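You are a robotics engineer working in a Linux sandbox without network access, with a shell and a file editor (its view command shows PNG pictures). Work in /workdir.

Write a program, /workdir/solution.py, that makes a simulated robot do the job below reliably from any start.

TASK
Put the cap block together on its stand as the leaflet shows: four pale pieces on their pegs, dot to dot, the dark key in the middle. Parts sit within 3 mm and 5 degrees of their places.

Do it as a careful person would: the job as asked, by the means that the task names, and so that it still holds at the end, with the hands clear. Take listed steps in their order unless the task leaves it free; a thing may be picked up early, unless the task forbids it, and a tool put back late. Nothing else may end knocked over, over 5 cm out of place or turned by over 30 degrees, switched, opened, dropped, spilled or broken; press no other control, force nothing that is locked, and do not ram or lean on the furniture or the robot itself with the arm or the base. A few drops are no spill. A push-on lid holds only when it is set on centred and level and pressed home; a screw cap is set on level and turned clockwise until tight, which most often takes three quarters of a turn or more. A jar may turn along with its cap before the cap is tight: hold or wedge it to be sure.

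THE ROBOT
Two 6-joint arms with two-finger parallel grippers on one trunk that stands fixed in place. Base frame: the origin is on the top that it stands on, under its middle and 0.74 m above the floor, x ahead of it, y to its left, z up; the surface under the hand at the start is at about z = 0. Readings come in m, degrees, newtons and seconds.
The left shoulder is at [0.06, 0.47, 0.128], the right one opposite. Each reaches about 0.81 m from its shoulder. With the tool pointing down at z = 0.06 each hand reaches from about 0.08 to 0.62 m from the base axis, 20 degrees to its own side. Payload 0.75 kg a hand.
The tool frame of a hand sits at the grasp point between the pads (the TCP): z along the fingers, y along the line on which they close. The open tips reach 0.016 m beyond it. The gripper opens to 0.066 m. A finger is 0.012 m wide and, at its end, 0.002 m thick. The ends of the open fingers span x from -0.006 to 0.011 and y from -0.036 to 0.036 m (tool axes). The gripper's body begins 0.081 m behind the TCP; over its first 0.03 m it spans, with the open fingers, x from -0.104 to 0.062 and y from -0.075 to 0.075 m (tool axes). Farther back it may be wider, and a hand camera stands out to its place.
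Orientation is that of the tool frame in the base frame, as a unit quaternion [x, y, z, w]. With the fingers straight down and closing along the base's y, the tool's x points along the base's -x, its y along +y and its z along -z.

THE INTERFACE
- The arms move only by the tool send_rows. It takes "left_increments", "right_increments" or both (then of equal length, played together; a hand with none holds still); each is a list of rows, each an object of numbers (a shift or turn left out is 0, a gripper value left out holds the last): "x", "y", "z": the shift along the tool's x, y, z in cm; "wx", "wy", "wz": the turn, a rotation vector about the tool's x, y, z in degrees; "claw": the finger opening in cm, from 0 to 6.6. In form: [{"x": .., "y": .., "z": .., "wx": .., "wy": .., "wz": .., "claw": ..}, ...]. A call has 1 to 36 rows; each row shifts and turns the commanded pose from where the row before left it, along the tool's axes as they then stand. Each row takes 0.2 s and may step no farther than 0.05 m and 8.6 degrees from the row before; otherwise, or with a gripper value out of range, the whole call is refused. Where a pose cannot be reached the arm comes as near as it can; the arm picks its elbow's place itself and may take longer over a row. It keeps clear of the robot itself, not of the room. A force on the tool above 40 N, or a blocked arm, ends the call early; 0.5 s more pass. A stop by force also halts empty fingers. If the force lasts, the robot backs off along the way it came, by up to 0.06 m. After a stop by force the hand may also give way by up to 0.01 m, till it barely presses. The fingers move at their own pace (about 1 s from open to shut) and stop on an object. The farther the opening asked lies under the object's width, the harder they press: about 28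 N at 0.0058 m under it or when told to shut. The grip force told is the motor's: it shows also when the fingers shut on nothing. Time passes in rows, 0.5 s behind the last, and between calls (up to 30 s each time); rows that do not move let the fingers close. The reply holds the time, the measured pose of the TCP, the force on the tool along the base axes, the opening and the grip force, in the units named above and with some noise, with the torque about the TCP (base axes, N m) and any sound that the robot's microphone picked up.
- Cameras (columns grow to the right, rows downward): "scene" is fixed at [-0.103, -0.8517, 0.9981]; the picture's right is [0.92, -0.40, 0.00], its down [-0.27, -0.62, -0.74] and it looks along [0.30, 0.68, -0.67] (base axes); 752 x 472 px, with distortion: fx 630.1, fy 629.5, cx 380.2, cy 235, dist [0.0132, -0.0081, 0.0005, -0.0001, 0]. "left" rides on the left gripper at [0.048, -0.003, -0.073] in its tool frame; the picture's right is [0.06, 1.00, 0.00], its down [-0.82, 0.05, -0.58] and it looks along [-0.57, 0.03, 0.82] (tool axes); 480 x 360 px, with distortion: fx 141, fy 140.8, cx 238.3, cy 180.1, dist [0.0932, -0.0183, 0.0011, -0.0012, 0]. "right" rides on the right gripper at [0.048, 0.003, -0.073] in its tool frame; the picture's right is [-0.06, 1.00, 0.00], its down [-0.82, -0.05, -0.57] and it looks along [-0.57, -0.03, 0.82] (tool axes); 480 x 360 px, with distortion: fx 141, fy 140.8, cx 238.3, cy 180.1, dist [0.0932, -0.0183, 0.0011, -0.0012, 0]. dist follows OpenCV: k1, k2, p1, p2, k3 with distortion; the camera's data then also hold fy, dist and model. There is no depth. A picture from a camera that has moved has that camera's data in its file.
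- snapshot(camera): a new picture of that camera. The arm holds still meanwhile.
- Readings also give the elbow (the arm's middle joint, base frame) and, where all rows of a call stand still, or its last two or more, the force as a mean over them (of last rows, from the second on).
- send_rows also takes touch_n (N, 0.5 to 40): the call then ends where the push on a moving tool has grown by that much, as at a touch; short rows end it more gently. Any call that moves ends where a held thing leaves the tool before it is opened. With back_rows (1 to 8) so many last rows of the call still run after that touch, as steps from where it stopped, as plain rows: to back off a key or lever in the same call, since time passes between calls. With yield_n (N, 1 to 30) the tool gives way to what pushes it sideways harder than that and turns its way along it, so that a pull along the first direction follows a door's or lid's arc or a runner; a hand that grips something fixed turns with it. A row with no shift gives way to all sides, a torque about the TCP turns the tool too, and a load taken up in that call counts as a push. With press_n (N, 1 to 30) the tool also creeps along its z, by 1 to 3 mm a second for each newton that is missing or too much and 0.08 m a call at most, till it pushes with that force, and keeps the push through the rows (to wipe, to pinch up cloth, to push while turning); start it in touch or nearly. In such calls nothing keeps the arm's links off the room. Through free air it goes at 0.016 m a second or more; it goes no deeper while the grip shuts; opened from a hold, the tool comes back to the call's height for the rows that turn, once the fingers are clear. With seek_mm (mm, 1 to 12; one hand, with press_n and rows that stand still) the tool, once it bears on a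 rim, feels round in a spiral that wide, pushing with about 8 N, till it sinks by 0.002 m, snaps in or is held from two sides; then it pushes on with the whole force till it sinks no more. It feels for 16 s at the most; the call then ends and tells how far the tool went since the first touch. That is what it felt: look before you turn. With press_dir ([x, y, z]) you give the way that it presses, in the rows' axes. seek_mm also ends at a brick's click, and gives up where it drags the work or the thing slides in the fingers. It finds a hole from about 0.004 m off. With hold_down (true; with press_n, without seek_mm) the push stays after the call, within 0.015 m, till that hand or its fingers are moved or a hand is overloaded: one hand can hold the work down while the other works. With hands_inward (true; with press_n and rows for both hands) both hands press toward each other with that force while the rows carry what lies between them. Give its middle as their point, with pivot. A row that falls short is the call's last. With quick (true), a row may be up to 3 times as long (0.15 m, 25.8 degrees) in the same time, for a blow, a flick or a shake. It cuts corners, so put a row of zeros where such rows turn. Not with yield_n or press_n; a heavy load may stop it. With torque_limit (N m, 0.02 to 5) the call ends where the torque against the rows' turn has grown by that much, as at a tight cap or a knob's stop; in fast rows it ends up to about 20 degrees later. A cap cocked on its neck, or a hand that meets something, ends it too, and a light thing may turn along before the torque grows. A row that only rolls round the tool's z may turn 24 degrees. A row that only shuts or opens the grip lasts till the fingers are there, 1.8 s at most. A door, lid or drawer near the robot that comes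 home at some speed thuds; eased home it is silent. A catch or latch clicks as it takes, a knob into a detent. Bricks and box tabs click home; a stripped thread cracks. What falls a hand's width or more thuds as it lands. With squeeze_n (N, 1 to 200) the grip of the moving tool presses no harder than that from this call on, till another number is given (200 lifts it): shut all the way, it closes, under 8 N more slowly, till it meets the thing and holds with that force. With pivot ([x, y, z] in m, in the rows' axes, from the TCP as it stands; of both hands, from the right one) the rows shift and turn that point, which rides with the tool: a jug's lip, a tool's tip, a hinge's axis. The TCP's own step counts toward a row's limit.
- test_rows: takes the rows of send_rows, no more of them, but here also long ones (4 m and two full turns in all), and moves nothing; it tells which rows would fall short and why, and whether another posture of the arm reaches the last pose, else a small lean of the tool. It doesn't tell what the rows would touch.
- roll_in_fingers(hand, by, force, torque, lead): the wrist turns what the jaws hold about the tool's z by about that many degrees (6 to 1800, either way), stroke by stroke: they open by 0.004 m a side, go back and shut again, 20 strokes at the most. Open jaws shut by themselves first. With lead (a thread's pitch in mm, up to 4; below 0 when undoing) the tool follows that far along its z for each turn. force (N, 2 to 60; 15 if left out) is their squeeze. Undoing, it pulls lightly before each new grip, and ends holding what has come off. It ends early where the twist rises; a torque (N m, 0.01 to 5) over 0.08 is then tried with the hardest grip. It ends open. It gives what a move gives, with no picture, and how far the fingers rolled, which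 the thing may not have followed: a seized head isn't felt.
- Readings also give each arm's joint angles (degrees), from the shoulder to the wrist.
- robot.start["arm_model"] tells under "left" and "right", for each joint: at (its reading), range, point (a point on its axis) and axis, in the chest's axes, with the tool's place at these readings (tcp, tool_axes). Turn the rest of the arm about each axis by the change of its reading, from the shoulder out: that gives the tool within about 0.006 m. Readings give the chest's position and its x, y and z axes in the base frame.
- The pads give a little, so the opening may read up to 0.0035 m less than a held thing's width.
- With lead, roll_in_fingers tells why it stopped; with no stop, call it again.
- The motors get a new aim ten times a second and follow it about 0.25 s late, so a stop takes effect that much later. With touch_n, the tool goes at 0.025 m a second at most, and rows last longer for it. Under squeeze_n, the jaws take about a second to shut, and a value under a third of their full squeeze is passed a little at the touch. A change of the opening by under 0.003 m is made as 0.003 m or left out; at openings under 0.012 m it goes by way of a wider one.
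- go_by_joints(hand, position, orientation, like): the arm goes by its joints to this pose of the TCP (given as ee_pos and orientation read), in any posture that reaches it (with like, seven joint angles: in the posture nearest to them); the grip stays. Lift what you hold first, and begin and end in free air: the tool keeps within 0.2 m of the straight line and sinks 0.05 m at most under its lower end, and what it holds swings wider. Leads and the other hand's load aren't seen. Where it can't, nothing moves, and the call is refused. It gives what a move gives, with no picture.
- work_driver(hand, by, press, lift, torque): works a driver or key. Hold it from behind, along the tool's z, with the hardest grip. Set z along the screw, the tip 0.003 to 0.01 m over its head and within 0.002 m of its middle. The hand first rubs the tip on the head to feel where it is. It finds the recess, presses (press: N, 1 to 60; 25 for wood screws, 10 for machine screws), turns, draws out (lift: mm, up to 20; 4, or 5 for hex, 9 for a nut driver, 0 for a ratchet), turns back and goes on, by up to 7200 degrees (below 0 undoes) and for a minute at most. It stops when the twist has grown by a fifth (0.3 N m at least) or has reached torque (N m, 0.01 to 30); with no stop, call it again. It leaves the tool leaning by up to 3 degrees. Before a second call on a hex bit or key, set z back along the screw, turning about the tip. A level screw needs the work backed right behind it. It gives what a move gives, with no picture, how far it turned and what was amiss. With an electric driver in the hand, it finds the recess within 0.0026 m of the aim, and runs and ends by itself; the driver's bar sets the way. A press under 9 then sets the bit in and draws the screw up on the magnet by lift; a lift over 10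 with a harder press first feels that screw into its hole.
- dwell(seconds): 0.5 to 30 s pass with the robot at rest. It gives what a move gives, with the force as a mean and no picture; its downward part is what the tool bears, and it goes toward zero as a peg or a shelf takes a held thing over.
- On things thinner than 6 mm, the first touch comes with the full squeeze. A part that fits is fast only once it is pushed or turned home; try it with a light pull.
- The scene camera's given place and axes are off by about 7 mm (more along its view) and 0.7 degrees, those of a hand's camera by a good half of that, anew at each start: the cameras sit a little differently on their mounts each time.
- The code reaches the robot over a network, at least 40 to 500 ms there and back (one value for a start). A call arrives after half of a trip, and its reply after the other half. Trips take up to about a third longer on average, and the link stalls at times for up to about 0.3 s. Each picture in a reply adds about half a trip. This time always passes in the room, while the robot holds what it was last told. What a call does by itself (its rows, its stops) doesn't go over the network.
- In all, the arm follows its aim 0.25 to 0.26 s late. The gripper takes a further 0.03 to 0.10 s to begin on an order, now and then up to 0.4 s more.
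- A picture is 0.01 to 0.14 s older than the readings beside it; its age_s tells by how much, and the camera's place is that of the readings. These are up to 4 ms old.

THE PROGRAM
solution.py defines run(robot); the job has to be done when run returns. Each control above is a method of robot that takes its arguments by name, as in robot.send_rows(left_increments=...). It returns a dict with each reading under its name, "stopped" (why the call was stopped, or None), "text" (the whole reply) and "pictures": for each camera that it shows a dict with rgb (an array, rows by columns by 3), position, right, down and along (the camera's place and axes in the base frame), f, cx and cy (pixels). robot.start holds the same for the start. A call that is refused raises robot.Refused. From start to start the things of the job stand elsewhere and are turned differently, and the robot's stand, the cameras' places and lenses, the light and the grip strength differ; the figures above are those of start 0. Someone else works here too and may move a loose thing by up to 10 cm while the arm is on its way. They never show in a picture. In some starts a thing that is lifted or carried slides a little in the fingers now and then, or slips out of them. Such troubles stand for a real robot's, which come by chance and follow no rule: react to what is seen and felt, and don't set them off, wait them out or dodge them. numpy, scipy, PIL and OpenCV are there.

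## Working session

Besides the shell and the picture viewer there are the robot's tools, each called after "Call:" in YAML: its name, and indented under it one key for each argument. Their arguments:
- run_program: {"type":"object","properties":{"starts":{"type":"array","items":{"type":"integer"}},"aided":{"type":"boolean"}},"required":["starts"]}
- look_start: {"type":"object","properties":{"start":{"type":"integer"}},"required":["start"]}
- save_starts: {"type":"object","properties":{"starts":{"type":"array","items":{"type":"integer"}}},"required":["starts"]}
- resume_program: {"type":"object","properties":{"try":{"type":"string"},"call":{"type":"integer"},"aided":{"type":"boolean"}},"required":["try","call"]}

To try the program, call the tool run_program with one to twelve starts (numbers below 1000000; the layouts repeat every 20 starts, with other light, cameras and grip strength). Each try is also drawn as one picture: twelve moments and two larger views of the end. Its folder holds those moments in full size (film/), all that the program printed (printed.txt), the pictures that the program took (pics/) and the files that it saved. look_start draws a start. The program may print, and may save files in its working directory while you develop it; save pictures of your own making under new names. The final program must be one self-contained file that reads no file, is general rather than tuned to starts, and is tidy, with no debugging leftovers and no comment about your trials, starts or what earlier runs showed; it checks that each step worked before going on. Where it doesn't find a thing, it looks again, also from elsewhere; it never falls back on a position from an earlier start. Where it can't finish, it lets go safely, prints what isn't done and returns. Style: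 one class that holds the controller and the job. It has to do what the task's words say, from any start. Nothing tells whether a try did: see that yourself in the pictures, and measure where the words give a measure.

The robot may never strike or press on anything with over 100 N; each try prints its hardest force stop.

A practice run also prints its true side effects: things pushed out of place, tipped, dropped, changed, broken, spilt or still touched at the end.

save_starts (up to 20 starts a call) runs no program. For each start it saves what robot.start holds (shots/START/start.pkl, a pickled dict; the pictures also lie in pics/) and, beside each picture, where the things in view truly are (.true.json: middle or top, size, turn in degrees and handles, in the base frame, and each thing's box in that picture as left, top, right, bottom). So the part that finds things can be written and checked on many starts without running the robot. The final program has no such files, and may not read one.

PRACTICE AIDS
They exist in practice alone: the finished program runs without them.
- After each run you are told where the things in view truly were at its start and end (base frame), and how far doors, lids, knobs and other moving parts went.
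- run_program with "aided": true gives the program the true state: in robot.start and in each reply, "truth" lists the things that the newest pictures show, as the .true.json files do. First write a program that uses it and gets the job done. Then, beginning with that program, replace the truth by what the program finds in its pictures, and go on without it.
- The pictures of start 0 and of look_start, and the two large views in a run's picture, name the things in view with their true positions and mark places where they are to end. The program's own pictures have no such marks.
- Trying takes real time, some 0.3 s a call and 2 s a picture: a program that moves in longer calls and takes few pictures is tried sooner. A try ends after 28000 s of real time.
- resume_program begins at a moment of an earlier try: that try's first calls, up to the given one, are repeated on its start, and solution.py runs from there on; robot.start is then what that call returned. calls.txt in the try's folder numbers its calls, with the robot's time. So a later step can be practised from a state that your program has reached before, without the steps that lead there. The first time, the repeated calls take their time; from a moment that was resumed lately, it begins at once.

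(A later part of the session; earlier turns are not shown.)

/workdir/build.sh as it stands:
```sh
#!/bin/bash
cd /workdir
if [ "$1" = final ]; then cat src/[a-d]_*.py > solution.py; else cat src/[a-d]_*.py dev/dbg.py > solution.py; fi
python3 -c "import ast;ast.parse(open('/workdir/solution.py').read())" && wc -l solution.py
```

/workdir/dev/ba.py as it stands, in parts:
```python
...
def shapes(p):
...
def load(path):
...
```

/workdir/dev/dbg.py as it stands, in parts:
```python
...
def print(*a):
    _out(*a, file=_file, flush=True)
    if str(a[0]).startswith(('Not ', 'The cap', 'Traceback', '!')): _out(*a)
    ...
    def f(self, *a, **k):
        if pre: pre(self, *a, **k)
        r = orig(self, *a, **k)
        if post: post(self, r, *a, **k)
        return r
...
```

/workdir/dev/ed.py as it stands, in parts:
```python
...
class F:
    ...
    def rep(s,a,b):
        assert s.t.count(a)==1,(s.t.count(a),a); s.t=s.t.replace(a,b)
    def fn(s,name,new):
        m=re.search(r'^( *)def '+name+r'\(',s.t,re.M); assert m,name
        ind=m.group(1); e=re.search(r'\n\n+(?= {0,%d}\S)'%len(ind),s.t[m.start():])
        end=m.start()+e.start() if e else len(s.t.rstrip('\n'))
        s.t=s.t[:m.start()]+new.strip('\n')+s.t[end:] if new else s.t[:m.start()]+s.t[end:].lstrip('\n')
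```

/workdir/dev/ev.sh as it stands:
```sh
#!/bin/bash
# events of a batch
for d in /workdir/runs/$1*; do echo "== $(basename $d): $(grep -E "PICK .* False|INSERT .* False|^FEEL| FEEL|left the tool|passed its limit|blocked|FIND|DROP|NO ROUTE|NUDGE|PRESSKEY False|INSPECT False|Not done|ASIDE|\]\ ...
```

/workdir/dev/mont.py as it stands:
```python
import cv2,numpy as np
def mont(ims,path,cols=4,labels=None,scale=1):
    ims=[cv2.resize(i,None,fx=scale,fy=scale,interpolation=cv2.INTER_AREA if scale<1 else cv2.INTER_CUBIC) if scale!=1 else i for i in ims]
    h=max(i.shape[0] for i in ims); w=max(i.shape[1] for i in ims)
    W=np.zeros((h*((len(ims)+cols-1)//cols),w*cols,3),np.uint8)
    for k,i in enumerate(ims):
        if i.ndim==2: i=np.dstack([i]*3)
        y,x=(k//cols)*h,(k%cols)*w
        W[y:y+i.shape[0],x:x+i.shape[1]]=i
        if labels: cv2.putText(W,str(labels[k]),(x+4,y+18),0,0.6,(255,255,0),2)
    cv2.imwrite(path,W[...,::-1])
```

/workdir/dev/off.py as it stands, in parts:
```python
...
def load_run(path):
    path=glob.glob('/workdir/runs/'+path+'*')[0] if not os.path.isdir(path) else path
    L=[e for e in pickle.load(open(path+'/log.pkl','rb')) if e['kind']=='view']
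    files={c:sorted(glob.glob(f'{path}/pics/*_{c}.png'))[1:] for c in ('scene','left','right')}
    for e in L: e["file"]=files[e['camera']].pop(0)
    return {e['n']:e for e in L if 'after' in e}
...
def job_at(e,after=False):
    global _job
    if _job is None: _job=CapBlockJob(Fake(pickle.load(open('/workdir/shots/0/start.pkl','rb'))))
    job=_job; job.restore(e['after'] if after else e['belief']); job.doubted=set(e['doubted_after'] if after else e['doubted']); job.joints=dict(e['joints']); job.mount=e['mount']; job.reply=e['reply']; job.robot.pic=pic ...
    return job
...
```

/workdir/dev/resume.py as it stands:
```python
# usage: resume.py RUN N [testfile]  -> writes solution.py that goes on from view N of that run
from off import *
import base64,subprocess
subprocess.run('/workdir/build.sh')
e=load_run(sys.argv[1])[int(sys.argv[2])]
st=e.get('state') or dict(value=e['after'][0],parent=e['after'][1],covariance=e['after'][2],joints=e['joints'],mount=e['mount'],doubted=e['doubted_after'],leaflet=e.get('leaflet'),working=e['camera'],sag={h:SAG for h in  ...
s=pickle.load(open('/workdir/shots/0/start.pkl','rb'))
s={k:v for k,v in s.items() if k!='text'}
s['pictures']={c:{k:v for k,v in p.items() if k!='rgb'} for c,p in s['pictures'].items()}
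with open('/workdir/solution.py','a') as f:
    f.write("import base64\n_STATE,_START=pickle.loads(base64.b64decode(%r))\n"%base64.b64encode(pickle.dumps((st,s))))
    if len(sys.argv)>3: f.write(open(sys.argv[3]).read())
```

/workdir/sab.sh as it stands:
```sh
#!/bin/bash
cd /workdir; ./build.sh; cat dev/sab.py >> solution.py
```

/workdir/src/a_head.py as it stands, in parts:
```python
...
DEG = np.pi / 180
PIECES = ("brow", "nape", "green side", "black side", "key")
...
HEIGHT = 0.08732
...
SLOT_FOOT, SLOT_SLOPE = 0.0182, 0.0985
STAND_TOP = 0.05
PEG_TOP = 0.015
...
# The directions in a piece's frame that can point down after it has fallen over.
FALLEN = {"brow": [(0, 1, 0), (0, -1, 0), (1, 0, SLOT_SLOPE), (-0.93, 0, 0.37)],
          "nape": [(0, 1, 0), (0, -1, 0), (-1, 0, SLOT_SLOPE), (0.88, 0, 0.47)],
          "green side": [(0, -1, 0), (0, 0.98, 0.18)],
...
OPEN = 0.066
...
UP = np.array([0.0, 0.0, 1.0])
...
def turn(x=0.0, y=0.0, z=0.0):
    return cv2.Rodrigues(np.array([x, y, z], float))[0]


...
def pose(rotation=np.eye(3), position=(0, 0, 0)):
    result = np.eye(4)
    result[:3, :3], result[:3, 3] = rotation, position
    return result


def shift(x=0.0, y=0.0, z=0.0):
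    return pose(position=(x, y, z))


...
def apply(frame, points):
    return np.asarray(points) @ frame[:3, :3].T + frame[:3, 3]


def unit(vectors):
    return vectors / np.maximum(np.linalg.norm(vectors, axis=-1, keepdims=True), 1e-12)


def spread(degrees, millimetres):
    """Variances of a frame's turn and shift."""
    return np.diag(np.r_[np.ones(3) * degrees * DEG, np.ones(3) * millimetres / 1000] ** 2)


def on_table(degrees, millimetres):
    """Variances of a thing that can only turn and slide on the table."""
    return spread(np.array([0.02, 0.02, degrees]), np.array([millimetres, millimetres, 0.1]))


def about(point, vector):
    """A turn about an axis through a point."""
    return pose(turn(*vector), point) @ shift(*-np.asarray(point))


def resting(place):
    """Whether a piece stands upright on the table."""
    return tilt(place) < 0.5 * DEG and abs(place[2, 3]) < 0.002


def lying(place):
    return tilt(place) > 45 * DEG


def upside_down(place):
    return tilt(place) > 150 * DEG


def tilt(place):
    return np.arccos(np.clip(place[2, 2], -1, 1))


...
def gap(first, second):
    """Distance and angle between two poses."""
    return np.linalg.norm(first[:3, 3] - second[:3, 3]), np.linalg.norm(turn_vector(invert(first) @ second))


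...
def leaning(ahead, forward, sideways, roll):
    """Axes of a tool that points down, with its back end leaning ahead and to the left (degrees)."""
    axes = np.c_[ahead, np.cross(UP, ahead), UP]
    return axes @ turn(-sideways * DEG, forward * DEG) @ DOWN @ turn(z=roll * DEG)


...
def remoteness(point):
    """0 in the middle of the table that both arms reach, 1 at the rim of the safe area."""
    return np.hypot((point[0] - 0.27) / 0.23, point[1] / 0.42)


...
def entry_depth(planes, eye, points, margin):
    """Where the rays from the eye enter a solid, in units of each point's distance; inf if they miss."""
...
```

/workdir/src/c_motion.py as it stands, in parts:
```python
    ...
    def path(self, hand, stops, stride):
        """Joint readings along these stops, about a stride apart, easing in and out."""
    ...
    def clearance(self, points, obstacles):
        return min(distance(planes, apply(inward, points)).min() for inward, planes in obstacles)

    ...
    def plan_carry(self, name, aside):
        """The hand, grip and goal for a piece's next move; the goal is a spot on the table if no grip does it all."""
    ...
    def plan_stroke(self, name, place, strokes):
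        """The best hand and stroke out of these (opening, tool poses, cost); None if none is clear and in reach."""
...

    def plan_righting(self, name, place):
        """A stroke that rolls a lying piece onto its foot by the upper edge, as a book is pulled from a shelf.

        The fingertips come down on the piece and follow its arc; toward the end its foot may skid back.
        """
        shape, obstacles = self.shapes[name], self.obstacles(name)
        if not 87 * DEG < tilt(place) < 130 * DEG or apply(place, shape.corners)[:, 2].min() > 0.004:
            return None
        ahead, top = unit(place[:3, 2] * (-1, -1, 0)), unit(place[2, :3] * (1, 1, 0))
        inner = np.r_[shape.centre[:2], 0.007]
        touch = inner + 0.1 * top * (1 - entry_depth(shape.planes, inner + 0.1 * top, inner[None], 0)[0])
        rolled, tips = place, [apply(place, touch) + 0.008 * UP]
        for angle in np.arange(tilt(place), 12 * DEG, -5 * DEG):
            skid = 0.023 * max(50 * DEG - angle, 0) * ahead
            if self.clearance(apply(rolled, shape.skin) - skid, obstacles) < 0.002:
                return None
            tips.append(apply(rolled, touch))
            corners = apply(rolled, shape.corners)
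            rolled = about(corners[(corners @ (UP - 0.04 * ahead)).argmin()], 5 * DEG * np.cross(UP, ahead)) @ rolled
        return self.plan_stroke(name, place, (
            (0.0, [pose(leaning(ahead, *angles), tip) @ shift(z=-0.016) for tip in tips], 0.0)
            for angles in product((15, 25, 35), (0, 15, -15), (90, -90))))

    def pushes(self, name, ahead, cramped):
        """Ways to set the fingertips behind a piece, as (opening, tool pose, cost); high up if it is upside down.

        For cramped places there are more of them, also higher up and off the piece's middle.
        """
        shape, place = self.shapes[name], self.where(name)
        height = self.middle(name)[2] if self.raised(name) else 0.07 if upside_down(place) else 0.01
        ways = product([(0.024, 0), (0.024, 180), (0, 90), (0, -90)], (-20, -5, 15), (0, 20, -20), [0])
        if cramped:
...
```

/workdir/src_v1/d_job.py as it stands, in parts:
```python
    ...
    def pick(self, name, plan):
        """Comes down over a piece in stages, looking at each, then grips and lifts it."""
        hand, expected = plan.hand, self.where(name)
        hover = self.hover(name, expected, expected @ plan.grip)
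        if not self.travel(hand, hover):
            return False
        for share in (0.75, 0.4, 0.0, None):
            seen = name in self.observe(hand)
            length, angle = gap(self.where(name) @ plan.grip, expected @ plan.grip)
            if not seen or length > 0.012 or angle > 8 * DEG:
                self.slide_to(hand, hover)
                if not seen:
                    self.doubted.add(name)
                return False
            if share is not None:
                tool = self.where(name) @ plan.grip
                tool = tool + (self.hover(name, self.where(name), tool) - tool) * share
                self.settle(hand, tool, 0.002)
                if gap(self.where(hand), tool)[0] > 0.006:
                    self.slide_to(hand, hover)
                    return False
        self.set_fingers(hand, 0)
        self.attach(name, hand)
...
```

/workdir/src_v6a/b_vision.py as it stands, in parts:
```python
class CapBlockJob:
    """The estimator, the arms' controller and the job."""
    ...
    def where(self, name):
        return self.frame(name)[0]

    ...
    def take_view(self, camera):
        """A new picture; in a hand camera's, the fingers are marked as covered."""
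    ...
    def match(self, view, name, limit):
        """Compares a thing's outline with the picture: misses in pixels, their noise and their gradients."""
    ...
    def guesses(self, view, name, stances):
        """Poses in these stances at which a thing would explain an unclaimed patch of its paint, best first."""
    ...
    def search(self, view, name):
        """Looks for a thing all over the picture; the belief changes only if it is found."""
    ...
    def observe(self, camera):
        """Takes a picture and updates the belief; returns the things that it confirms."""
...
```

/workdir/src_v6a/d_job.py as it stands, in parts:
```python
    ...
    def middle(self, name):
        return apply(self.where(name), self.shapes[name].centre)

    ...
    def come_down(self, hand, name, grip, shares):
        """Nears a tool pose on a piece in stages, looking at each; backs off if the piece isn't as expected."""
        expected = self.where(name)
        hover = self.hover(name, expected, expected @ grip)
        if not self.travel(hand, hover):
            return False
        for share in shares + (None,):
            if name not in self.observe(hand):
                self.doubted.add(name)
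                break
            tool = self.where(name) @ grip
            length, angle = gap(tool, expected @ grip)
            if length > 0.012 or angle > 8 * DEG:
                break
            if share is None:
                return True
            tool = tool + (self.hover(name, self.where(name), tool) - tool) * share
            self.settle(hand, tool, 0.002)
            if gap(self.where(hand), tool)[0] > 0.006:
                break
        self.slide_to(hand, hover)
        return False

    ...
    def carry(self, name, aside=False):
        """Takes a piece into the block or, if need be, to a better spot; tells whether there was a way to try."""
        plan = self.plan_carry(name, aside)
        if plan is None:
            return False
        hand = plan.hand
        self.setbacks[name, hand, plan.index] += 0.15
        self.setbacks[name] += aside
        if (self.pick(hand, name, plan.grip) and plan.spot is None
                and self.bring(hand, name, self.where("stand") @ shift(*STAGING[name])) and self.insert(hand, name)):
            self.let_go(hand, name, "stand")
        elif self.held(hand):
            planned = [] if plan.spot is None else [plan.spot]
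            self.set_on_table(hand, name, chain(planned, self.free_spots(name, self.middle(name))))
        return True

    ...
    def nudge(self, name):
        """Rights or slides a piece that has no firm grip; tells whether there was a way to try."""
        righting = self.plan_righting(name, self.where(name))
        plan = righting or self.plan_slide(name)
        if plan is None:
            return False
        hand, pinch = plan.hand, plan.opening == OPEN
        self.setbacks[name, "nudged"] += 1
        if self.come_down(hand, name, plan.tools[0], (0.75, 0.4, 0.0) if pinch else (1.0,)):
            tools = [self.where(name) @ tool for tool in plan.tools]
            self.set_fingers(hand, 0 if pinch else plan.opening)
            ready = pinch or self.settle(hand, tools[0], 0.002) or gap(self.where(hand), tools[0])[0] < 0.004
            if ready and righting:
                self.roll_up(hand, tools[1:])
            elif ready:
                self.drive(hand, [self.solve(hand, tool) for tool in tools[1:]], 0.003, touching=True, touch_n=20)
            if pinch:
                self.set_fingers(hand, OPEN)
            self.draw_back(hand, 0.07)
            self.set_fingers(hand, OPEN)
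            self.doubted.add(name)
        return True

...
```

```bash
cd /workdir/src; export OMP_NUM_THREADS=1; PYTHONPATH=../dev python3 - <<'E'
from ed import F
with F('a_head.py') as f:
    f.rep('(1, 0, SLOT_SLOPE), (-0.93, 0, 0.37)]','(1, 0, SLOT_SLOPE), (-0.93, 0, 0.37), (-0.74, 0, 0.67)]')
    f.rep('(-1, 0, SLOT_SLOPE), (0.88, 0, 0.47)]','(-1, 0, SLOT_SLOPE), (0.88, 0, 0.47), (0.7, 0, 0.7)]')
with F('c_motion.py') as f:
    f.rep('if not 87 * DEG < tilt(place) < 130 * DEG or apply(place, shape.corners)[:, 2].min() > 0.004:',
          'if tilt(place) < 87 * DEG or upside_down(place) or apply(place, shape.corners)[:, 2].min() > 0.004:')
with F('d_job.py') as f:
    f.rep('''            if name not in self.observe(hand):
                self.doubted.add(name)
                break
            tool = self.where(name) @ grip
            length, angle = gap(tool, expected @ grip)
            if length > 0.012 or angle > 8 * DEG:
                break
''','''            seen = name in self.observe(hand)
            tool = self.where(name) @ grip
            length, angle = gap(tool, expected @ grip)
            if not seen or length > 0.012 or angle > 8 * DEG:
                if not (seen and resting(self.where(name))):
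                    self.doubted.add(name)
                break
''')
    f.rep('''        """Takes a piece into the block or, if need be, to a better spot; tells whether there was a way to try."""
        plan = self.plan_carry(name, aside)
        if plan is None:
            return False
        hand = plan.hand
''','''        """Takes a piece into the block or, if need be, to a better spot; tells whether there was a way to try.

        A lying piece that has resisted two grips running is left to be righted first.
        """
        plan = self.plan_carry(name, aside)
        if plan is None or self.setbacks[name, "gripped"] > 1 and self.plan_righting(name, self.where(name)):
            return False
        hand = plan.hand
        self.setbacks[name, "gripped"] += lying(self.where(name))
''')
    f.rep('''        self.setbacks[name, "nudged"] += 1
''','''        self.setbacks[name, "nudged"] += 1
        self.setbacks[name, "gripped"] = 0
''')
E
cd ../dev; sed -n 134,146p ../runs/069_start4105/dbg.txt | cut -c1-150;  sed -n 294,302p ../runs/069_start4105/dbg.txt | cut -c1-150
```

```text
  keyev 25.2 106
 #78 see right {'st': '109/114', 'bl': '47/47', 'ke': '28/30'} ['bl', 'br', 'ke', 'st']  
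  route 11 top 0.245 cpu 0.2
  #79 t244 drive r   at [110.21 -34.48 215.31] miss [ 1.6  -1.25  1.22] [-0.32  0.01  0.05] F[-0.  5.  2.]  
 #80 see right {'st': '67/90', 'br': '78/78', 'bl': '5/6'} ['br', 'st']  
  route 9 top 0.205 cpu 0.1
  #81 t248 drive r   at [192.16 -74.38 152.49] miss [-0.27  1.09  2.34] [ 0.29 -0.36  0.06] F[3. 3. 1.]  
 #82 see right {'st': '76/79', 'br': '90/91', 'gr': '93/93', 'bl': '57/61', 'ke': '11/11'} ['bl', 'br', 'gr', 'st']  
  FOUND brow [108.17 -32.03  34.07] [ 0.74 -0.16 -0.65] TRUTH [('brow ', array([105., -27.,  33.]))]
PLAN brow  [108.17 -32.03  34.07] None
! NUDGE brow [108.17 -32.03  34.07] [ 0.74 -0.16 -0.65]
! PLANPUSH brow ('right', 0.066, array([ 0.07,  0.46, -0.89]), array([105.58, -48.04,  65.27]), array([131.46,  48.56,  65.27]))
  route 11 top 0.156 cpu 0.1
  #166 t459 drive l   at [156.38 169.58 213.24] miss [-0.24  0.89  1.76] [-0.27 -0.02 -0.01] F[ 1. -4.  1.]  
  refit key True 25 32
  keyev 97.0 105
 #167 see left {'st': '46/56', 'br': '73/73', 'na': '22/24', 'gr': '20/22', 'ke': '24/32'} ['br', 'gr', 'ke', 'na', 'st']  
  route 9 top 0.202 cpu 0.1
  #168 t464 drive l   at [ 62.54 172.79 147.17] miss [ 0.06 -0.12 -0.81] [0.33 0.43 0.33] F[-0. -0.  1.]  
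 #169 see left {'st': '50/52', 'br': '83/83', 'bl': '53/58'} ['bl', 'br', 'st']  
  FOUND brow [157.   167.46  31.87] [ 0.74 -0.16 -0.65] TRUTH [('brow ', array([155., 173.,  33.]))]
PLAN brow  [157.   167.46  31.87] None
```

```bash
cd /workdir/dev; export OMP_NUM_THREADS=1; python3 resume.py 069_start4105 82
```

```text
1709 solution.py
```

Call:
resume_program:
  try: "069_start4105"
  call: 82
  aided: true

```text
start 4105: the program ran to its end; ended at 1545 s after 524 calls; force stops 1, the hardest at 44 N; side effects: none; picture: runs/070_start4105/film.png
truly, at the start (base frame, m): brow piece middle [0.228, 0.098, 0.044], turned -102.0 degrees; nape piece middle [0.29, -0.284, 0.043], turned -14.0 degrees; side piece middle [0.128, -0.163, 0.043], turned -130.0 degrees; side piece middle [0.431, -0.013, 0.043], turned -154.0 degrees; block key middle [0.367, 0.176, 0.044], turned 16.0 degrees; cap block leaflet middle [0.626, -0.205, 0.133], turned -90.0 degrees
truly, at the end (base frame, m): brow piece middle [0.227, -0.08, 0.094], turned -90.0 degrees; nape piece middle [0.343, -0.08, 0.093], turned -90.0 degrees; side piece middle [0.285, -0.027, 0.093], turned -90.0 degrees; side piece middle [0.285, -0.132, 0.093], turned -90.0 degrees; block key middle [0.286, -0.08, 0.094], turned -90.0 degrees
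! NUDGE brow [108.17 -32.03  34.07] [ 0.74 -0.16 -0.65]
! NUDGE brow [105.67  17.62  32.62] [ 0.74 -0.17 -0.65]
! NUDGE brow [91.07 68.45 32.12] [ 0.74 -0.17 -0.65]
! NUDGE brow [ 67.99 119.26  32.97] [ 0.74 -0.12 -0.66]
! NUDGE brow [ 26.63 146.75  33.08] [ 0.74 -0.17 -0.65]
! NUDGE brow [-19.1  166.05  33.61] [ 0.74 -0.16 -0.65]
! NUDGE brow [-68.25 172.85  34.46] [ 0.74 -0.16 -0.65]
! NUDGE brow [141.84  77.98  24.69] [-0.03 -1.    0.01]
The cap block is together.
cpu 181
```

```bash
cd /workdir; cut -c1-190 runs/070_start4105/dbg.txt | sed -n 1,50p; grep -n -B6 -A6 "passed its limit" runs/070_start4105/dbg.txt | cut -c1-220
```

```text
PLAN brow  [108.17 -32.03  34.07] None
! NUDGE brow [108.17 -32.03  34.07] [ 0.74 -0.16 -0.65]
  route 24 top 0.300 cpu 0.2
  #1 t257 drive r   at [ 278.21 -469.95  300.85] miss [-1.79  0.05  0.85] [ 0.35 -0.67  0.23] F[ 3. -0.  1.]  
  route 32 top 0.301 cpu 0.3
  #3 t266 drive l   at [105.13 -18.82 136.15] miss [ 0.78  0.06 -2.58] [ 0.74 -0.28  0.09] F[-0.  4.  0.]  
  keyev 33.8 106
 #4 see left {'st': '39/44', 'br': '77/77', 'na': '14/14', 'gr': '128/128', 'bl': '40/45', 'ke': '46/47'} ['bl', 'br', 'gr', 'ke', 'st']  
  keyev 36.7 106
 #5 see left {'st': '37/44', 'br': '77/77', 'na': '14/14', 'gr': '127/127', 'bl': '39/45', 'ke': '43/47'} ['bl', 'br', 'gr', 'ke', 'st']  
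  #6 fingers left 0.0 0.0 23.9
  #7 t272 drive l   at [105.86 -24.79 108.84] miss [-0.04  1.27 -1.04] [-0.1   0.1   0.42] F[0. 0. 2.]  
  #8 t273 drive l T at [106.66 -26.22 101.33] miss [ 0.75 -0.19 -0.54] [-0.18  0.01 -0.18] F[-0. -2.  2.]  
    roll tip [108. -31.  80.] [-0. -1.  3.]
    roll tip [107. -32.  70.] [-0. -1.  4.]
  #13 t282 drive l   at [ 99.18  -3.81 120.09] miss [-0.07 -0.51 -2.28] [-0.13  0.01  0.05] F[ 0. -1. -4.]  
  #14 fingers left 0.066 0.0657 0.1
FIND brow
  route 32 top 0.309 cpu 0.3
  #15 t292 drive l   at [278.33 469.59 303.96] miss [-1.67 -0.41  3.96] [-0.07 -0.86 -0.2 ] F[ 3. -2.  0.]  
  route 29 top 0.311 cpu 0.2
  #17 t301 drive r   at [108.98  -1.18 243.34] miss [-2.05  0.78 -3.66] [-0.75 -0.18  0.08] F[-0. -8. -4.]  
  found brow [106.93  17.54  33.69] [117.29 -89.7   63.74] up [ 0.75 -0.19 -0.64] None free
 #18 see right {'st': '102/108', 'gr': '7/7', 'bl': '20/22'} ['bl', 'br', 'st']  
  route 29 top 0.308 cpu 0.3
  #19 t312 drive r   at [ 278.41 -469.14  302.78] miss [-1.59  0.86  2.78] [ 0.17 -0.91 -0.17] F[ 2. -1.  2.]  
  route 29 top 0.302 cpu 0.3
  #21 t320 drive l   at [108.16  18.43 209.27] miss [ 1.35 -0.29 -3.94] [ 0.71 -0.02  0.12] F[-1.  5. -1.]  
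 #22 see left {'st': '42/51', 'br': '74/74', 'na': '23/23', 'gr': '54/56', 'bl': '36/37', 'ke': '5/6'} ['bl', 'br', 'gr', 'na', 'st']  
  route 11 top 0.194 cpu 0.2
  #23 t326 drive l   at [ 11.09  82.71 130.39] miss [ 0.52  2.59 -0.07] [0.43 0.23 0.23] F[-0.  0.  2.]  
  refit green side True 29 37
 #24 see left {'st': '53/61', 'br': '75/75', 'na': '32/34', 'gr': '29/37'} ['br', 'gr', 'na', 'st']  
PLAN brow  [105.67  17.62  32.62] None
! NUDGE brow [105.67  17.62  32.62] [ 0.74 -0.17 -0.65]
  route 20 top 0.155 cpu 0.2
  #26 t338 drive l   at [ 99.06  29.18 135.27] miss [ 0.2  -0.19 -2.3 ] [ 0.1  -0.07  0.3 ] F[ 0. -0.  2.]  
  keyev 43.7 106
 #27 see left {'st': '19/34', 'br': '76/76', 'na': '47/47', 'gr': '81/82', 'bl': '20/21', 'ke': '41/43'} ['bl', 'br', 'gr', 'ke', 'na', 'st']  
  keyev 50.4 106
 #28 see left {'st': '20/34', 'br': '76/76', 'na': '47/47', 'gr': '81/82', 'bl': '20/21', 'ke': '42/43'} ['bl', 'br', 'gr', 'ke', 'na', 'st']  
  #29 fingers left 0.0 0.0 22.2
  #30 t343 drive l   at [103.28  22.23 110.06] miss [ 0.71 -0.87  0.3 ] [ 0.19 -0.02  0.17] F[0. 0. 1.]  
  #31 t345 drive l T at [103.72  22.97 100.48] miss [ 1.2  -0.15 -1.29] [-0.08 -0.32  0.04] F[ 0. -2.  2.]  
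    roll tip [106.  19.  80.] [-1. -1.  2.]
    roll tip [106.  19.  71.] [ 0. -1.  3.]
  #36 t353 drive l   at [ 90.65  44.05 120.46] miss [ 0.73 -0.88 -1.17] [-0.25 -0.08 -0.05] F[ 1. -1. -4.]  
  #37 fingers left 0.066 0.066 0.1
FIND brow
  route 12 top 0.247 cpu 0.1
307- #193 see left {'st': '10/14', 'br': '80/80', 'na': '23/27', 'gr': '9/11'} ['br', 'na']  
308-  #194 fingers left 0.0 0.0 21.8
309-  #195 t822 drive l   at [-73.84 170.84 110.98] miss [ 0.16  0.38 -0.19] [0.06 0.07 0.18] F[-2. -0.  1.]  
310-  #196 t824 drive l T at [-73.85 170.8  103.67] miss [0.15 0.29 0.5 ] [ 0.09  0.08 -0.01] F[-0. -0.  2.]  
311-    roll tip [-70. 172.  80.] [-1. -1.  2.]
312-    roll tip [-68. 170.  73.] [ 1. -0.  9.]
313:  STOP stopped in row 3 (left hand): the force on the tool passed its limit at 44 N (the readings are from after the 
314-  #202 t832 drive l   at [-88.03 156.56 155.39] miss [-1.14 -1.43  0.63] [-0.06  0.19  0.45] F[-0. -1. -3.]  
315-  #203 fingers left 0.066 0.066 0.0
316-FIND brow
317-  route 5 top 0.249 cpu 0.1
318-  #204 t838 drive l   at [-73.29 161.42 250.17] miss [-0.13  0.33  1.31] [ 0.07 -0.35 -0.09] F[ 1.  4. -2.]  
319-  found brow [-76.45 172.66  34.62] [-149.09   -7.25  -81.02] up [ 0.84 -0.11 -0.53] None free
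```

View /workdir/runs/070_start4105/film.png

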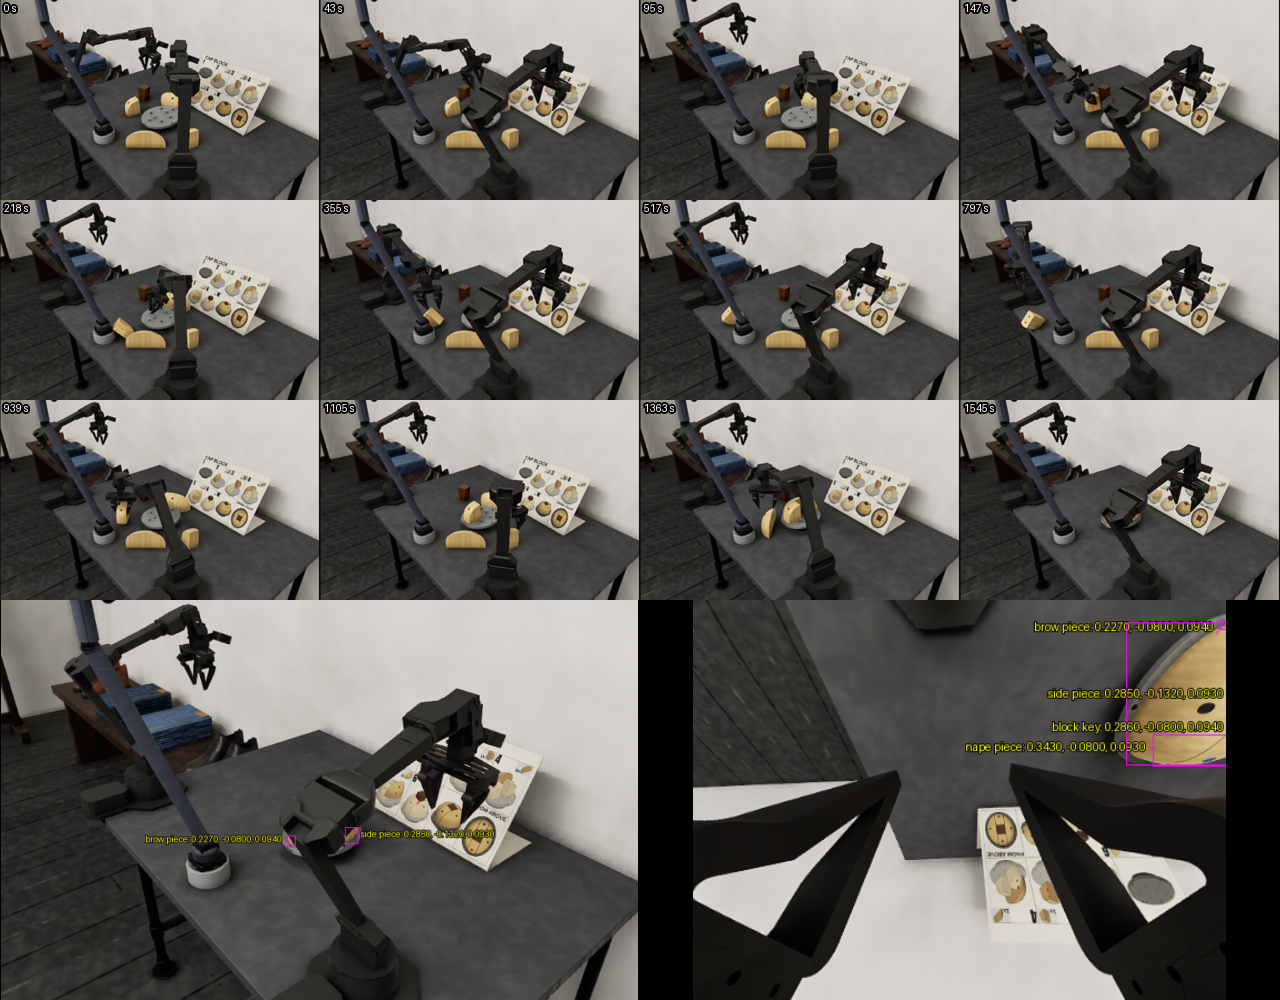

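```bash
cd /workdir/src; export OMP_NUM_THREADS=1; PYTHONPATH=../dev python3 - <<'E'
from ed import F
with F('c_motion.py') as f:
    f.fn('plan_righting','''    def plan_righting(self, name, place):
        """A stroke that rolls a lying piece onto its foot by the upper edge, as a book is pulled from a shelf.

        The fingertips come down on the piece and follow its arc; toward the end its foot may skid back.
        They would slide off a steep piece: that is pinched and rolled past its balance, or at least level.
        """
        shape, obstacles = self.shapes[name], self.obstacles(name)
        if tilt(place) < 87 * DEG or upside_down(place) or apply(place, shape.corners)[:, 2].min() > 0.004:
            return None
        ahead, top = unit(place[:3, 2] * (-1, -1, 0)), unit(place[2, :3] * (1, 1, 0))
        rolled, arc = place, []
        for angle in np.arange(tilt(place), 12 * DEG, -5 * DEG):
            skid = 0.023 * max(50 * DEG - angle, 0) * ahead
            if (self.clearance(apply(rolled, shape.skin) - skid, obstacles) < 0.002
                    or remoteness(apply(rolled, shape.centre)) > max(1.25, remoteness(apply(place, shape.centre)))):
                return None
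            arc.append(rolled)
            corners = apply(rolled, shape.corners)
            rolled = about(corners[(corners @ (UP - 0.04 * ahead)).argmin()], 5 * DEG * np.cross(UP, ahead)) @ rolled
        if tilt(place) > 125 * DEG:
            parts = [[place] + [shift(z=0.003) @ at for at in arc[1:] if tilt(at) > end * DEG] for end in (30, 97)]
            return self.plan_stroke(name, place, (
                (OPEN, [at @ grip.tool for at in part], 5.0 * rank) for rank, part in enumerate(parts)
                for grip in shape.grips if not grip.firm and max((at @ grip.tool)[2, 2] for at in part) < -0.5))
        inner = np.r_[shape.centre[:2], 0.007]
        touch = inner + 0.1 * top * (1 - entry_depth(shape.planes, inner + 0.1 * top, inner[None], 0)[0])
        tips = [apply(place, touch) + 0.008 * UP] + [apply(at, touch) for at in arc]
        return self.plan_stroke(name, place, (
            (0.0, [pose(leaning(ahead, *angles), tip) @ shift(z=-0.016) for tip in tips], 0.0)
            for angles in product((15, 25, 35), (0, 15, -15), (90, -90))))
''')
with F('d_job.py') as f:
    f.rep("            if ready and righting:\n","            if ready and righting and not pinch:\n")
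E
sed -n '/def plan_righting/,/def pushes/p' c_motion.py | tail -8; cd ../dev; python3 resume.py 069_start4105 82
```

```text
        inner = np.r_[shape.centre[:2], 0.007]
        touch = inner + 0.1 * top * (1 - entry_depth(shape.planes, inner + 0.1 * top, inner[None], 0)[0])
        tips = [apply(place, touch) + 0.008 * UP] + [apply(at, touch) for at in arc]
        return self.plan_stroke(name, place, (
            (0.0, [pose(leaning(ahead, *angles), tip) @ shift(z=-0.016) for tip in tips], 0.0)
            for angles in product((15, 25, 35), (0, 15, -15), (90, -90))))

    def pushes(self, name, ahead, cramped):
1717 solution.py
```

Call:
resume_program:
  try: "069_start4105"
  call: 82
  aided: true

```text
start 4105: the program ran to its end; ended at 1487 s after 469 calls; force stops 0; side effects: none; picture: runs/071_start4105/film.png
truly, at the start (base frame, m): brow piece middle [0.228, 0.098, 0.044], turned -102.0 degrees; nape piece middle [0.29, -0.284, 0.043], turned -14.0 degrees; side piece middle [0.128, -0.163, 0.043], turned -130.0 degrees; side piece middle [0.431, -0.013, 0.043], turned -154.0 degrees; block key middle [0.367, 0.176, 0.044], turned 16.0 degrees; cap block leaflet middle [0.626, -0.205, 0.133], turned -90.0 degrees
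truly, at the end (base frame, m): brow piece middle [0.227, -0.08, 0.094], turned -90.0 degrees; nape piece middle [0.343, -0.08, 0.093], turned -90.0 degrees; side piece middle [0.284, -0.027, 0.093], turned -90.0 degrees; side piece middle [0.285, -0.132, 0.093], turned -90.0 degrees; block key middle [0.284, -0.079, 0.094], turned -90.0 degrees
! NUDGE brow [108.17 -32.03  34.07] [ 0.74 -0.16 -0.65]
! PLANPUSH brow ('right', 0.066, array([ 0.12,  0.21, -0.97]), array([103.15, -40.69,  73.61]), array([123.15,  -6.05,  73.61]))
! NUDGE brow [126.87   4.2   32.35] [ 0.74 -0.16 -0.65]
! NUDGE brow [117.34  20.27  35.69] [ 0.94 -0.23 -0.24]
! NUDGE black side [461.86  98.48  26.65] [-0.   -1.    0.01]
The cap block is together.
cpu 184
```

```bash
cd /workdir; dev/ev.sh 071; cut -c1-190 runs/071_start4105/dbg.txt | sed -n 36,150p | grep -v "route\|keyev"
```

```text
== 071_start4105:  ! NUDGE brow [108.17 -32.03 34.07] [ 0.74 -0.16 -0.65]; FIND brow; ! NUDGE brow [126.87 4.2 32.35] [ 0.74 -0.16 -0.65]; FIND brow; via-brow; PICK brow False; FIND brow; via-brow; PICK brow False; FIND brow; via-brow; ! NUDGE brow [117.34 20.27 35.69] [ 0.94 -0.23 -0.24]; FIND brow; feel-brow; feel-nape; feel-green; via-black; LEFT THE TOOL; FIND black; FIND key; ! NUDGE black [461.86 98.48 26.65] [-0. -1. 0.01]; FIND black; via-black; LEFT THE TOOL; FIND black; PICK black False; FIND black; via-key;
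 #23 see left {'st': '17/26', 'br': '86/86', 'na': '37/41', 'gr': '46/53', 'bl': '33/33', 'ke': '11/15'} ['bl', 'br', 'gr', 'ke', 'na', 'st']  
  #24 t315 drive l   at [111.77   7.82 124.06] miss [ 0.26 -0.   -0.21] [-0.08  0.09 -0.25] F[-0. -1.  2.]  
 #25 see left {'st': '22/27', 'br': '90/90', 'na': '38/42', 'gr': '46/54', 'bl': '30/30', 'ke': '6/10'} ['bl', 'br', 'gr', 'na', 'st']  
  #26 t318 drive l   at [113.7    6.43 104.76] miss [-0.85 -0.78 -1.03] [ 0.34 -0.06 -0.  ] F[ 0. -1.  2.]  
 #27 see left {'st': '19/26', 'br': '100/100', 'na': '38/44', 'gr': '63/69', 'bl': '25/25'} ['bl', 'br', 'gr', 'na', 'st']  
  #28 t320 drive l   at [117.86   6.93  84.89] miss [-0.21  0.51  0.3 ] [-0.25 -0.28  0.16] F[ 0. -1.  2.]  
 #29 see left {'st': '24/27', 'br': '109/116', 'na': '38/40', 'gr': '64/71', 'bl': '20/20'} ['bl', 'br', 'gr', 'na', 'st']  
  #30 fingers left 0 0.0488 31.8
  #32 t336 drive l T at [106.01  49.99  79.34] miss [ 0.54  0.93 -0.95] [0.11 0.32 0.13] F[ 0. -5. -3.]  
  #33 fingers left 0.066 0.0657 0.1
  #34 t341 drive l   at [ 85.58  85.09 138.42] miss [0.25 0.29 1.78] [-0.37  0.08  0.12] F[-1. -4. -1.]  
  #35 fingers left 0.066 0.0657 0.1
FIND brow
  #36 t347 drive l   at [131.18 -26.05 245.11] miss [ 0.14 -0.86 -1.89] [ 0.02 -0.16 -0.22] F[-1.  7. -4.]  
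  found brow [119.66  27.3   62.56] [-101.48 -133.28  -21.42] up [ 0.3   0.08 -0.95] None free
 #37 see left {'st': '58/61', 'na': '34/35', 'gr': '45/46', 'bl': '53/55', 'ke': '19/22'} ['bl', 'br', 'gr', 'ke', 'na', 'st']  
  #38 t353 drive l   at [120.19  29.21 241.65] miss [ 0.69  0.73 -0.44] [0.43 0.35 0.04] F[ 2. -6.  2.]  
  refit brow False 21 69
 #39 see left {'st': '40/52', 'br': '28/69', 'na': '30/31', 'gr': '45/46', 'bl': '46/46', 'ke': '21/23'} ['bl', 'gr', 'ke', 'na', 'st'] ('DOUBT', {'brow'}) 
  #40 t359 drive l   at [102.67  69.41 246.31] miss [-0.55 -0.76 -0.69] [-0.32 -0.1   0.06] F[ 0. -5.  1.]  
 #41 see left {'st': '16/23', 'na': '32/32', 'gr': '47/48', 'bl': '18/18', 'ke': '61/63'} ['bl', 'gr', 'ke', 'na', 'st'] ('DOUBT', {'brow'}) 
  #42 t365 drive l   at [253.02  73.83 248.24] miss [-0.1   0.8   1.24] [ 0.19  0.03 -0.09] F[ 0. -0. -0.]  
 #43 see left {'st': '52/54', 'na': '33/34', 'bl': '20/20', 'ke': '55/57'} ['bl', 'ke', 'na', 'st'] ('DOUBT', {'brow'}) 
  #44 t371 drive l   at [388.95  89.35 249.38] miss [ 0.63 -1.03  0.51] [-0.15  0.02 -0.23] F[-5.  6. -3.]  
  refit green side True 20 35
 #45 see left {'st': '70/72', 'gr': '20/35', 'bl': '55/56', 'ke': '56/56'} ['bl', 'gr', 'ke', 'st'] ('DOUBT', {'brow'}) 
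  #46 t381 drive l   at [108.32 274.7  247.72] miss [1.45 3.9  0.72] [-0.91 -0.24  0.48] F[ 1. -4.  2.]  
 #47 see left {'st': '44/49', 'na': '23/23', 'gr': '29/32'} ['gr', 'na', 'st'] ('DOUBT', {'brow'}) 
  #48 t386 drive l   at [260.67 276.66 245.4 ] miss [-1.14 -2.75 -1.6 ] [ 0.15  0.35 -0.39] F[-2.  2. -1.]  
  refit key True 31 37
 #49 see left {'st': '5/5', 'bl': '37/38', 'ke': '31/37'} ['bl', 'ke'] ('DOUBT', {'brow'}) 
  #50 t395 drive l   at [482.76 111.59 244.77] miss [-0.4  -2.58 -3.28] [ 0.15  0.35 -0.03] F[-6.  5. -5.]  
 #51 see left {'st': '65/69', 'na': '27/30', 'bl': '70/70'} ['bl', 'na', 'st'] ('DOUBT', {'brow'}) 
  #52 t402 drive l   at [406.51 285.8  247.18] miss [ 0.02 -0.12  0.18] [ 0.31 -0.07 -0.1 ] F[ 5. -2.  1.]  
 #53 see left {'st': '27/27', 'ke': '35/41'} ['ke', 'st'] ('DOUBT', {'brow'}) 
  #54 t405 drive l   at [529.24 288.42 246.88] miss [ 1.25 -0.76 -0.12] [ 0.01  0.02 -0.12] F[-8.  4. -4.]  
 #55 see left {'bl': '57/60', 'ke': '37/42'} ['bl', 'ke'] ('DOUBT', {'brow'}) 
  #56 t411 drive l   at [276.2  469.42 300.72] miss [-3.8  -0.58  0.72] [-0.33 -0.92 -0.22] F[ 3. -0.  2.]  
  #58 t419 drive r   at [104.68 -69.64 244.65] miss [ 1.46  0.53 -2.35] [-0.42 -0.15 -0.06] F[-0. -4. -3.]  
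  found brow [114.2   22.15  36.65] [ 95.71 -77.44  73.41] up [ 0.94 -0.1  -0.33] None free
 #59 see right {'st': '64/87', 'gr': '75/75', 'bl': '19/19'} ['bl', 'br', 'gr', 'st']  
  #60 t429 drive r   at [ 277.2  -470.07  302.22] miss [-2.8  -0.07  2.22] [ 0.4  -0.61 -0.24] F[2. 1. 1.]  
  #62 t437 drive l   at [115.35  23.97 211.32] miss [ 1.29  0.64 -4.86] [ 0.63 -0.11  0.5 ] F[-0.  5. -0.]  
  refit brow False 18 74
 #63 see left {'st': '41/52', 'br': '40/73', 'na': '28/28', 'gr': '47/48', 'bl': '48/48', 'ke': '11/14'} ['bl', 'gr', 'na', 'st'] ('DOUBT', {'brow'}) 
  #64 t448 drive l   at [278.36 469.42 301.86] miss [-1.64 -0.58  1.86] [-0.19 -0.62 -0.33] F[ 3. -0.  2.]  
  #66 t456 drive r   at [252.61 -69.8  241.25] miss [-0.51  3.22 -5.75] [-0.7   0.03  0.35] F[-3. -5. -3.]  
  found brow [119.39  19.77  38.52] [ 85.88 -81.28  81.54] up [ 0.95 -0.23 -0.22] None free
 #67 see right {'st': '115/119', 'gr': '15/15', 'bl': '23/25', 'ke': '29/30'} ['bl', 'br', 'gr', 'ke', 'st']  
  #68 t467 drive r   at [ 276.79 -469.74  301.43] miss [-3.21  0.26  1.43] [ 0.07 -0.75 -0.35] F[2. 1. 2.]  
  #70 t475 drive l   at [119.95  20.35 213.47] miss [ 0.71 -0.59 -4.57] [ 0.56 -0.1   0.44] F[-0.  4. -1.]  
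 #71 see left {'st': '41/54', 'br': '75/75', 'na': '33/33', 'gr': '46/47', 'bl': '47/48', 'ke': '14/14'} ['bl', 'br', 'gr', 'na', 'st']  
  #72 t481 drive l   at [ 21.88  81.5  133.07] miss [ 0.34  0.78 -0.91] [0.22 0.28 0.29] F[-0.  0.  2.]  
  refit green side True 32 38
 #73 see left {'st': '59/68', 'br': '79/79', 'na': '30/31', 'gr': '32/38'} ['br', 'gr', 'na', 'st']  
PLAN brow  [118.31  20.92  35.74] ('right', 'toolz', array([-0.81,  0.  , -0.59]), 'toolx', array([-0.59,  0.  ,  0.81]), 'at', array([-55.,   0.,  47.]), (array([ 0.42, -0.26,  0.  ]), arra
  #75 t496 drive l   at [278.09 469.8  302.76] miss [-1.91 -0.2   2.76] [ 0.42 -0.92 -0.42] F[ 0.  0. -3.]  
  #77 t504 drive r   at [122.64 -96.35 123.59] miss [ 0.1   0.1  -3.07] [-0.18  0.14 -0.05] F[0. 0. 1.]  
  refit key True 31 38
 #78 see right {'st': '30/38', 'br': '59/64', 'gr': '15/15', 'bl': '2/3', 'ke': '31/38'} ['br', 'gr', 'ke', 'st']  
  #79 t508 drive r   at [122.69 -69.25 102.52] miss [ 0.96 -1.01 -1.81] [-0.33  0.04  0.01] F[-1. -3.  0.]  
 #80 see right {'st': '26/36', 'br': '65/74', 'ke': '34/35'} ['br', 'ke', 'st']  
  #81 t512 drive r   at [119.38 -28.77  72.56] miss [-1.05 -0.1  -0.47] [-0.09 -0.1  -0.18] F[-0. -4.  1.]  
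  refit brow True 81 96
 #82 see right {'st': '13/14', 'br': '81/96', 'ke': '33/33'} ['br', 'ke']  
  #83 t516 drive r   at [118.95  16.91  36.6 ] miss [ 0.04  0.03 -0.62] [0.01 0.18 0.27] F[-0. -3.  1.]  
  refit brow False 95 172
 #84 see right {'br': '90/172', 'ke': '18/19'} ['ke'] ('DOUBT', {'brow'}) 
  #85 t523 drive r   at [122.91 -96.2  129.88] miss [0.37 0.26 3.22] [ 0.58  0.23 -0.02] F[ 1.  4. -0.]  
PICK brow False
FIND brow
  #86 t531 drive r   at [ 279.94 -472.45  302.02] miss [-0.06 -2.45  2.02] [-0.63 -0.85 -0.59] F[ 0. -0. -2.]  
  #88 t540 drive l   at [124.09  -8.37 241.14] miss [ 1.89  0.43 -5.86] [ 0.88 -0.1   0.66] F[-1.  6. -2.]  
 #89 see left {'st': '48/55', 'na': '35/35', 'gr': '48/48', 'bl': '45/45', 'ke': '29/31'} ['bl', 'gr', 'ke', 'na', 'st'] ('DOUBT', {'brow'}) 
  #90 t551 drive l   at [279.91 468.86 303.49] miss [-0.09 -1.14  3.49] [-0.08 -0.88 -0.51] F[ 3. -1.  3.]  
```

```bash
cd /workdir/dev; export OMP_NUM_THREADS=1; sed -n 30,60p off.py; cat dbg.py | sed -n 1,200p | grep -n "view" | head -20
```

```text
    return im
class Fake:
    def __init__(s,start): s.start=start; s.pic=None
    def snapshot(s,camera): return {'pictures':{camera:s.pic}}
def see(job,cam,pic,r=None):
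    job.robot.pic=pic
    if r is not None: job.reply=r
    out=job.observe(cam)
    return out,job.take_view(cam)
import glob
def load_run(path):
    path=glob.glob('/workdir/runs/'+path+'*')[0] if not os.path.isdir(path) else path
    L=[e for e in pickle.load(open(path+'/log.pkl','rb')) if e['kind']=='view']
    files={c:sorted(glob.glob(f'{path}/pics/*_{c}.png'))[1:] for c in ('scene','left','right')}
    for e in L: e["file"]=files[e['camera']].pop(0)
    return {e['n']:e for e in L if 'after' in e}
def picture(e):
    p=json.load(open(e['file'][:-3]+'json')); p['rgb']=cv2.imread(e['file'])[...,::-1].copy(); return p
_job=None
def job_at(e,after=False):
    global _job
    if _job is None: _job=CapBlockJob(Fake(pickle.load(open('/workdir/shots/0/start.pkl','rb'))))
    job=_job; job.restore(e['after'] if after else e['belief']); job.doubted=set(e['doubted_after'] if after else e['doubted']); job.joints=dict(e['joints']); job.mount=e['mount']; job.reply=e['reply']; job.robot.pic=picture(e); job.leaflet=e.get('leaflet')
    return job
def marks(job,view,scale=1,mask=None):
    base=view.rgb if mask is None else view.rgb*0.6+view.masks[mask][...,None]*[0,0,100]
    im=cv2.resize(np.clip(base,0,255).astype(np.uint8),None,fx=scale,fy=scale,interpolation=cv2.INTER_CUBIC)
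    C=job.where(view.camera+' camera'); I=invert(C)
    for nm in job.known():
        sh=job.shapes[nm]; l=outline(view,apply(I@job.where(nm),job.traced(nm) if hasattr(job,'traced') else sh.corners))
        if not l: continue
36:def _view_pre(self, camera):
37:    self._n += 1; self._pre = dict(kind='view', n=self._n, camera=camera, belief=self.belief(), doubted=set(self.doubted), joints=dict(self.joints), mount=self.mount, reply={k: v for k, v in self.reply.items() if k != 'pictures'}); self._m = None
38:def _fitw(self, r, view, names, tries):
48:def _search(self, r, view, name):
50:def _refit(self, r, view, name):
51:    m = self.match(view, name, 3)
53:_wrap('drive', _drive); _wrap('take_reply', _reply); _wrap('take_view', pre=_view_pre); _wrap('fit_widely', _fitw); _wrap('observe', _obs)
```

```bash
cd /workdir/dev; export OMP_NUM_THREADS=1; cat > t39.py <<'E'
from off import *
cases=[]
for run in sorted(glob.glob('/workdir/runs/0[4-7]*')):
    if not os.path.exists(run+'/log.pkl') or 'NUDGE' not in open(run+'/dbg.txt').read(): continue
    try: L=load_run(run)
    except Exception as ex: continue
    last={}
    for n,e in L.items():
        if e['camera']=='scene': continue
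        for name in PIECES:
            v,p=e['after'][0],e['after'][1]
            if name in v and name not in e['doubted_after'] and name not in e['doubted'] and not p[name] and lying(v[name]) and n-last.get(name,-99)>8:
                try:
                    job=job_at(e,True); view=job.take_view(e['camera']); m=job.match(view,name,3)
                except Exception as ex: break
                if m.share>0.92 and m.seen>0.8 and m.tested>50 and np.linalg.norm(job.middle(name)-job.where(e['camera']+' camera')[:3,3])>0.19:
                    last[name]=n; cases.append((run,n,name,e))
pickle.dump(cases,open('fallen_cases.pkl','wb')); print(len(cases))
from collections import Counter
print(Counter((c[2],tuple(np.round(c[3]['after'][0][c[2]][2,:3]*2).astype(int).tolist())) for c in cases))
E
timeout 560 python3 t39.py
```

```text
218
Counter({('key', (0, -2, 0)): 61, ('brow', (1, 0, -1)): 28, ('brow', (0, 2, 0)): 19, ('brow', (0, -2, 0)): 18, ('black side', (0, 2, -1)): 18, ('nape', (0, 2, 0)): 16, ('black side', (0, -2, 0)): 13, ('nape', (0, -2, 0)): 12, ('green side', (0, 2, 0)): 11, ('key', (-2, 0, 0)): 8, ('green side', (0, -2, -1)): 5, ('brow', (2, 0, -1)): 4, ('brow', (2, 0, 0)): 3, ('black side', (0, -2, 1)): 1, ('green side', (1, -2, 0)): 1})
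```

```bash
cd /workdir/dev; export OMP_NUM_THREADS=1; cat > t40.py <<'E'
from off import *
import off
cases=pickle.load(open('fallen_cases.pkl','rb'))
def hyp(var,nf,na):
    def hypotheses(self, view, name):
        shape, anyhow = self.shapes[name], spread(15, 15)
        upright = self.guesses(view, name, [shape.upright])
        yield from ((None, place, on_table(10, 12), 0.0) for place in upright[:8])
        stand = self.where("stand")
        fallen = self.guesses(view, name, shape.fallen)
        yield from ((None, place, on_table(10, 12) + var, 0.1) for place in fallen[:nf])
        raised = self.guesses(view, name, [shift(z=STAND_TOP + 0.01) @ s for s in [shape.upright] + shape.fallen])
        raised = [place for place in raised if np.linalg.norm((apply(place, shape.centre) - stand[:3, 3])[:2]) < 0.13]
        stuck = [stand @ shift(z=height) for height in (PEG_TOP, 0.05, HEIGHT)]
        yield from ((None, place, anyhow, 0.3) for place in upright[:4] + fallen[:na] + raised[:6] + stuck)
    return hypotheses
V={'A':(spread(2,1),12,8),'B':(spread(6,2),12,8),'C':(spread(6,2),20,8),'D':(spread(2,1),20,8)}
tag=sys.argv[1]; CapBlockJob.hypotheses=hyp(*V[tag]); res=Counter(); t=time.process_time()
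sel=[c for i,c in enumerate(cases) if (c[2]!='key' and np.abs(c[3]['after'][0][c[2]][2,:3]).max()<0.99) or i%4==0]
for run,n,name,e in sel:
    job=job_at(e,True); view=job.take_view(e['camera']); W=job.where(name); m=job.middle(name); job.doubted.add(name)
    ok=job.search(view,name); kind='round' if np.abs(W[2,:3]).max()<0.99 else 'flat'
    P=job.where(name); ang=gap(P,W)[1]/DEG
    if name=='key': ang=min(ang,gap(P@pose(turn(z=np.pi)),W)[1]/DEG)
    r='none' if not ok else 'good' if np.linalg.norm(job.middle(name)-m)<0.012 and ang<15 else 'FALSE'
    res[kind,r]+=1
print(tag,sorted(res.items()),round(time.process_time()-t))
E
(timeout 570 python3 t40.py A & timeout 570 python3 t40.py B; wait)
```

```text
B [(('flat', 'good'), 29), (('flat', 'none'), 11), (('round', 'FALSE'), 1), (('round', 'good'), 53), (('round', 'none'), 7)] 301
A [(('flat', 'good'), 29), (('flat', 'none'), 11), (('round', 'good'), 52), (('round', 'none'), 9)] 301
```

```bash
cd /workdir; cp -r src src_v6b; ./sab.sh
```

```text
1717 solution.py
```

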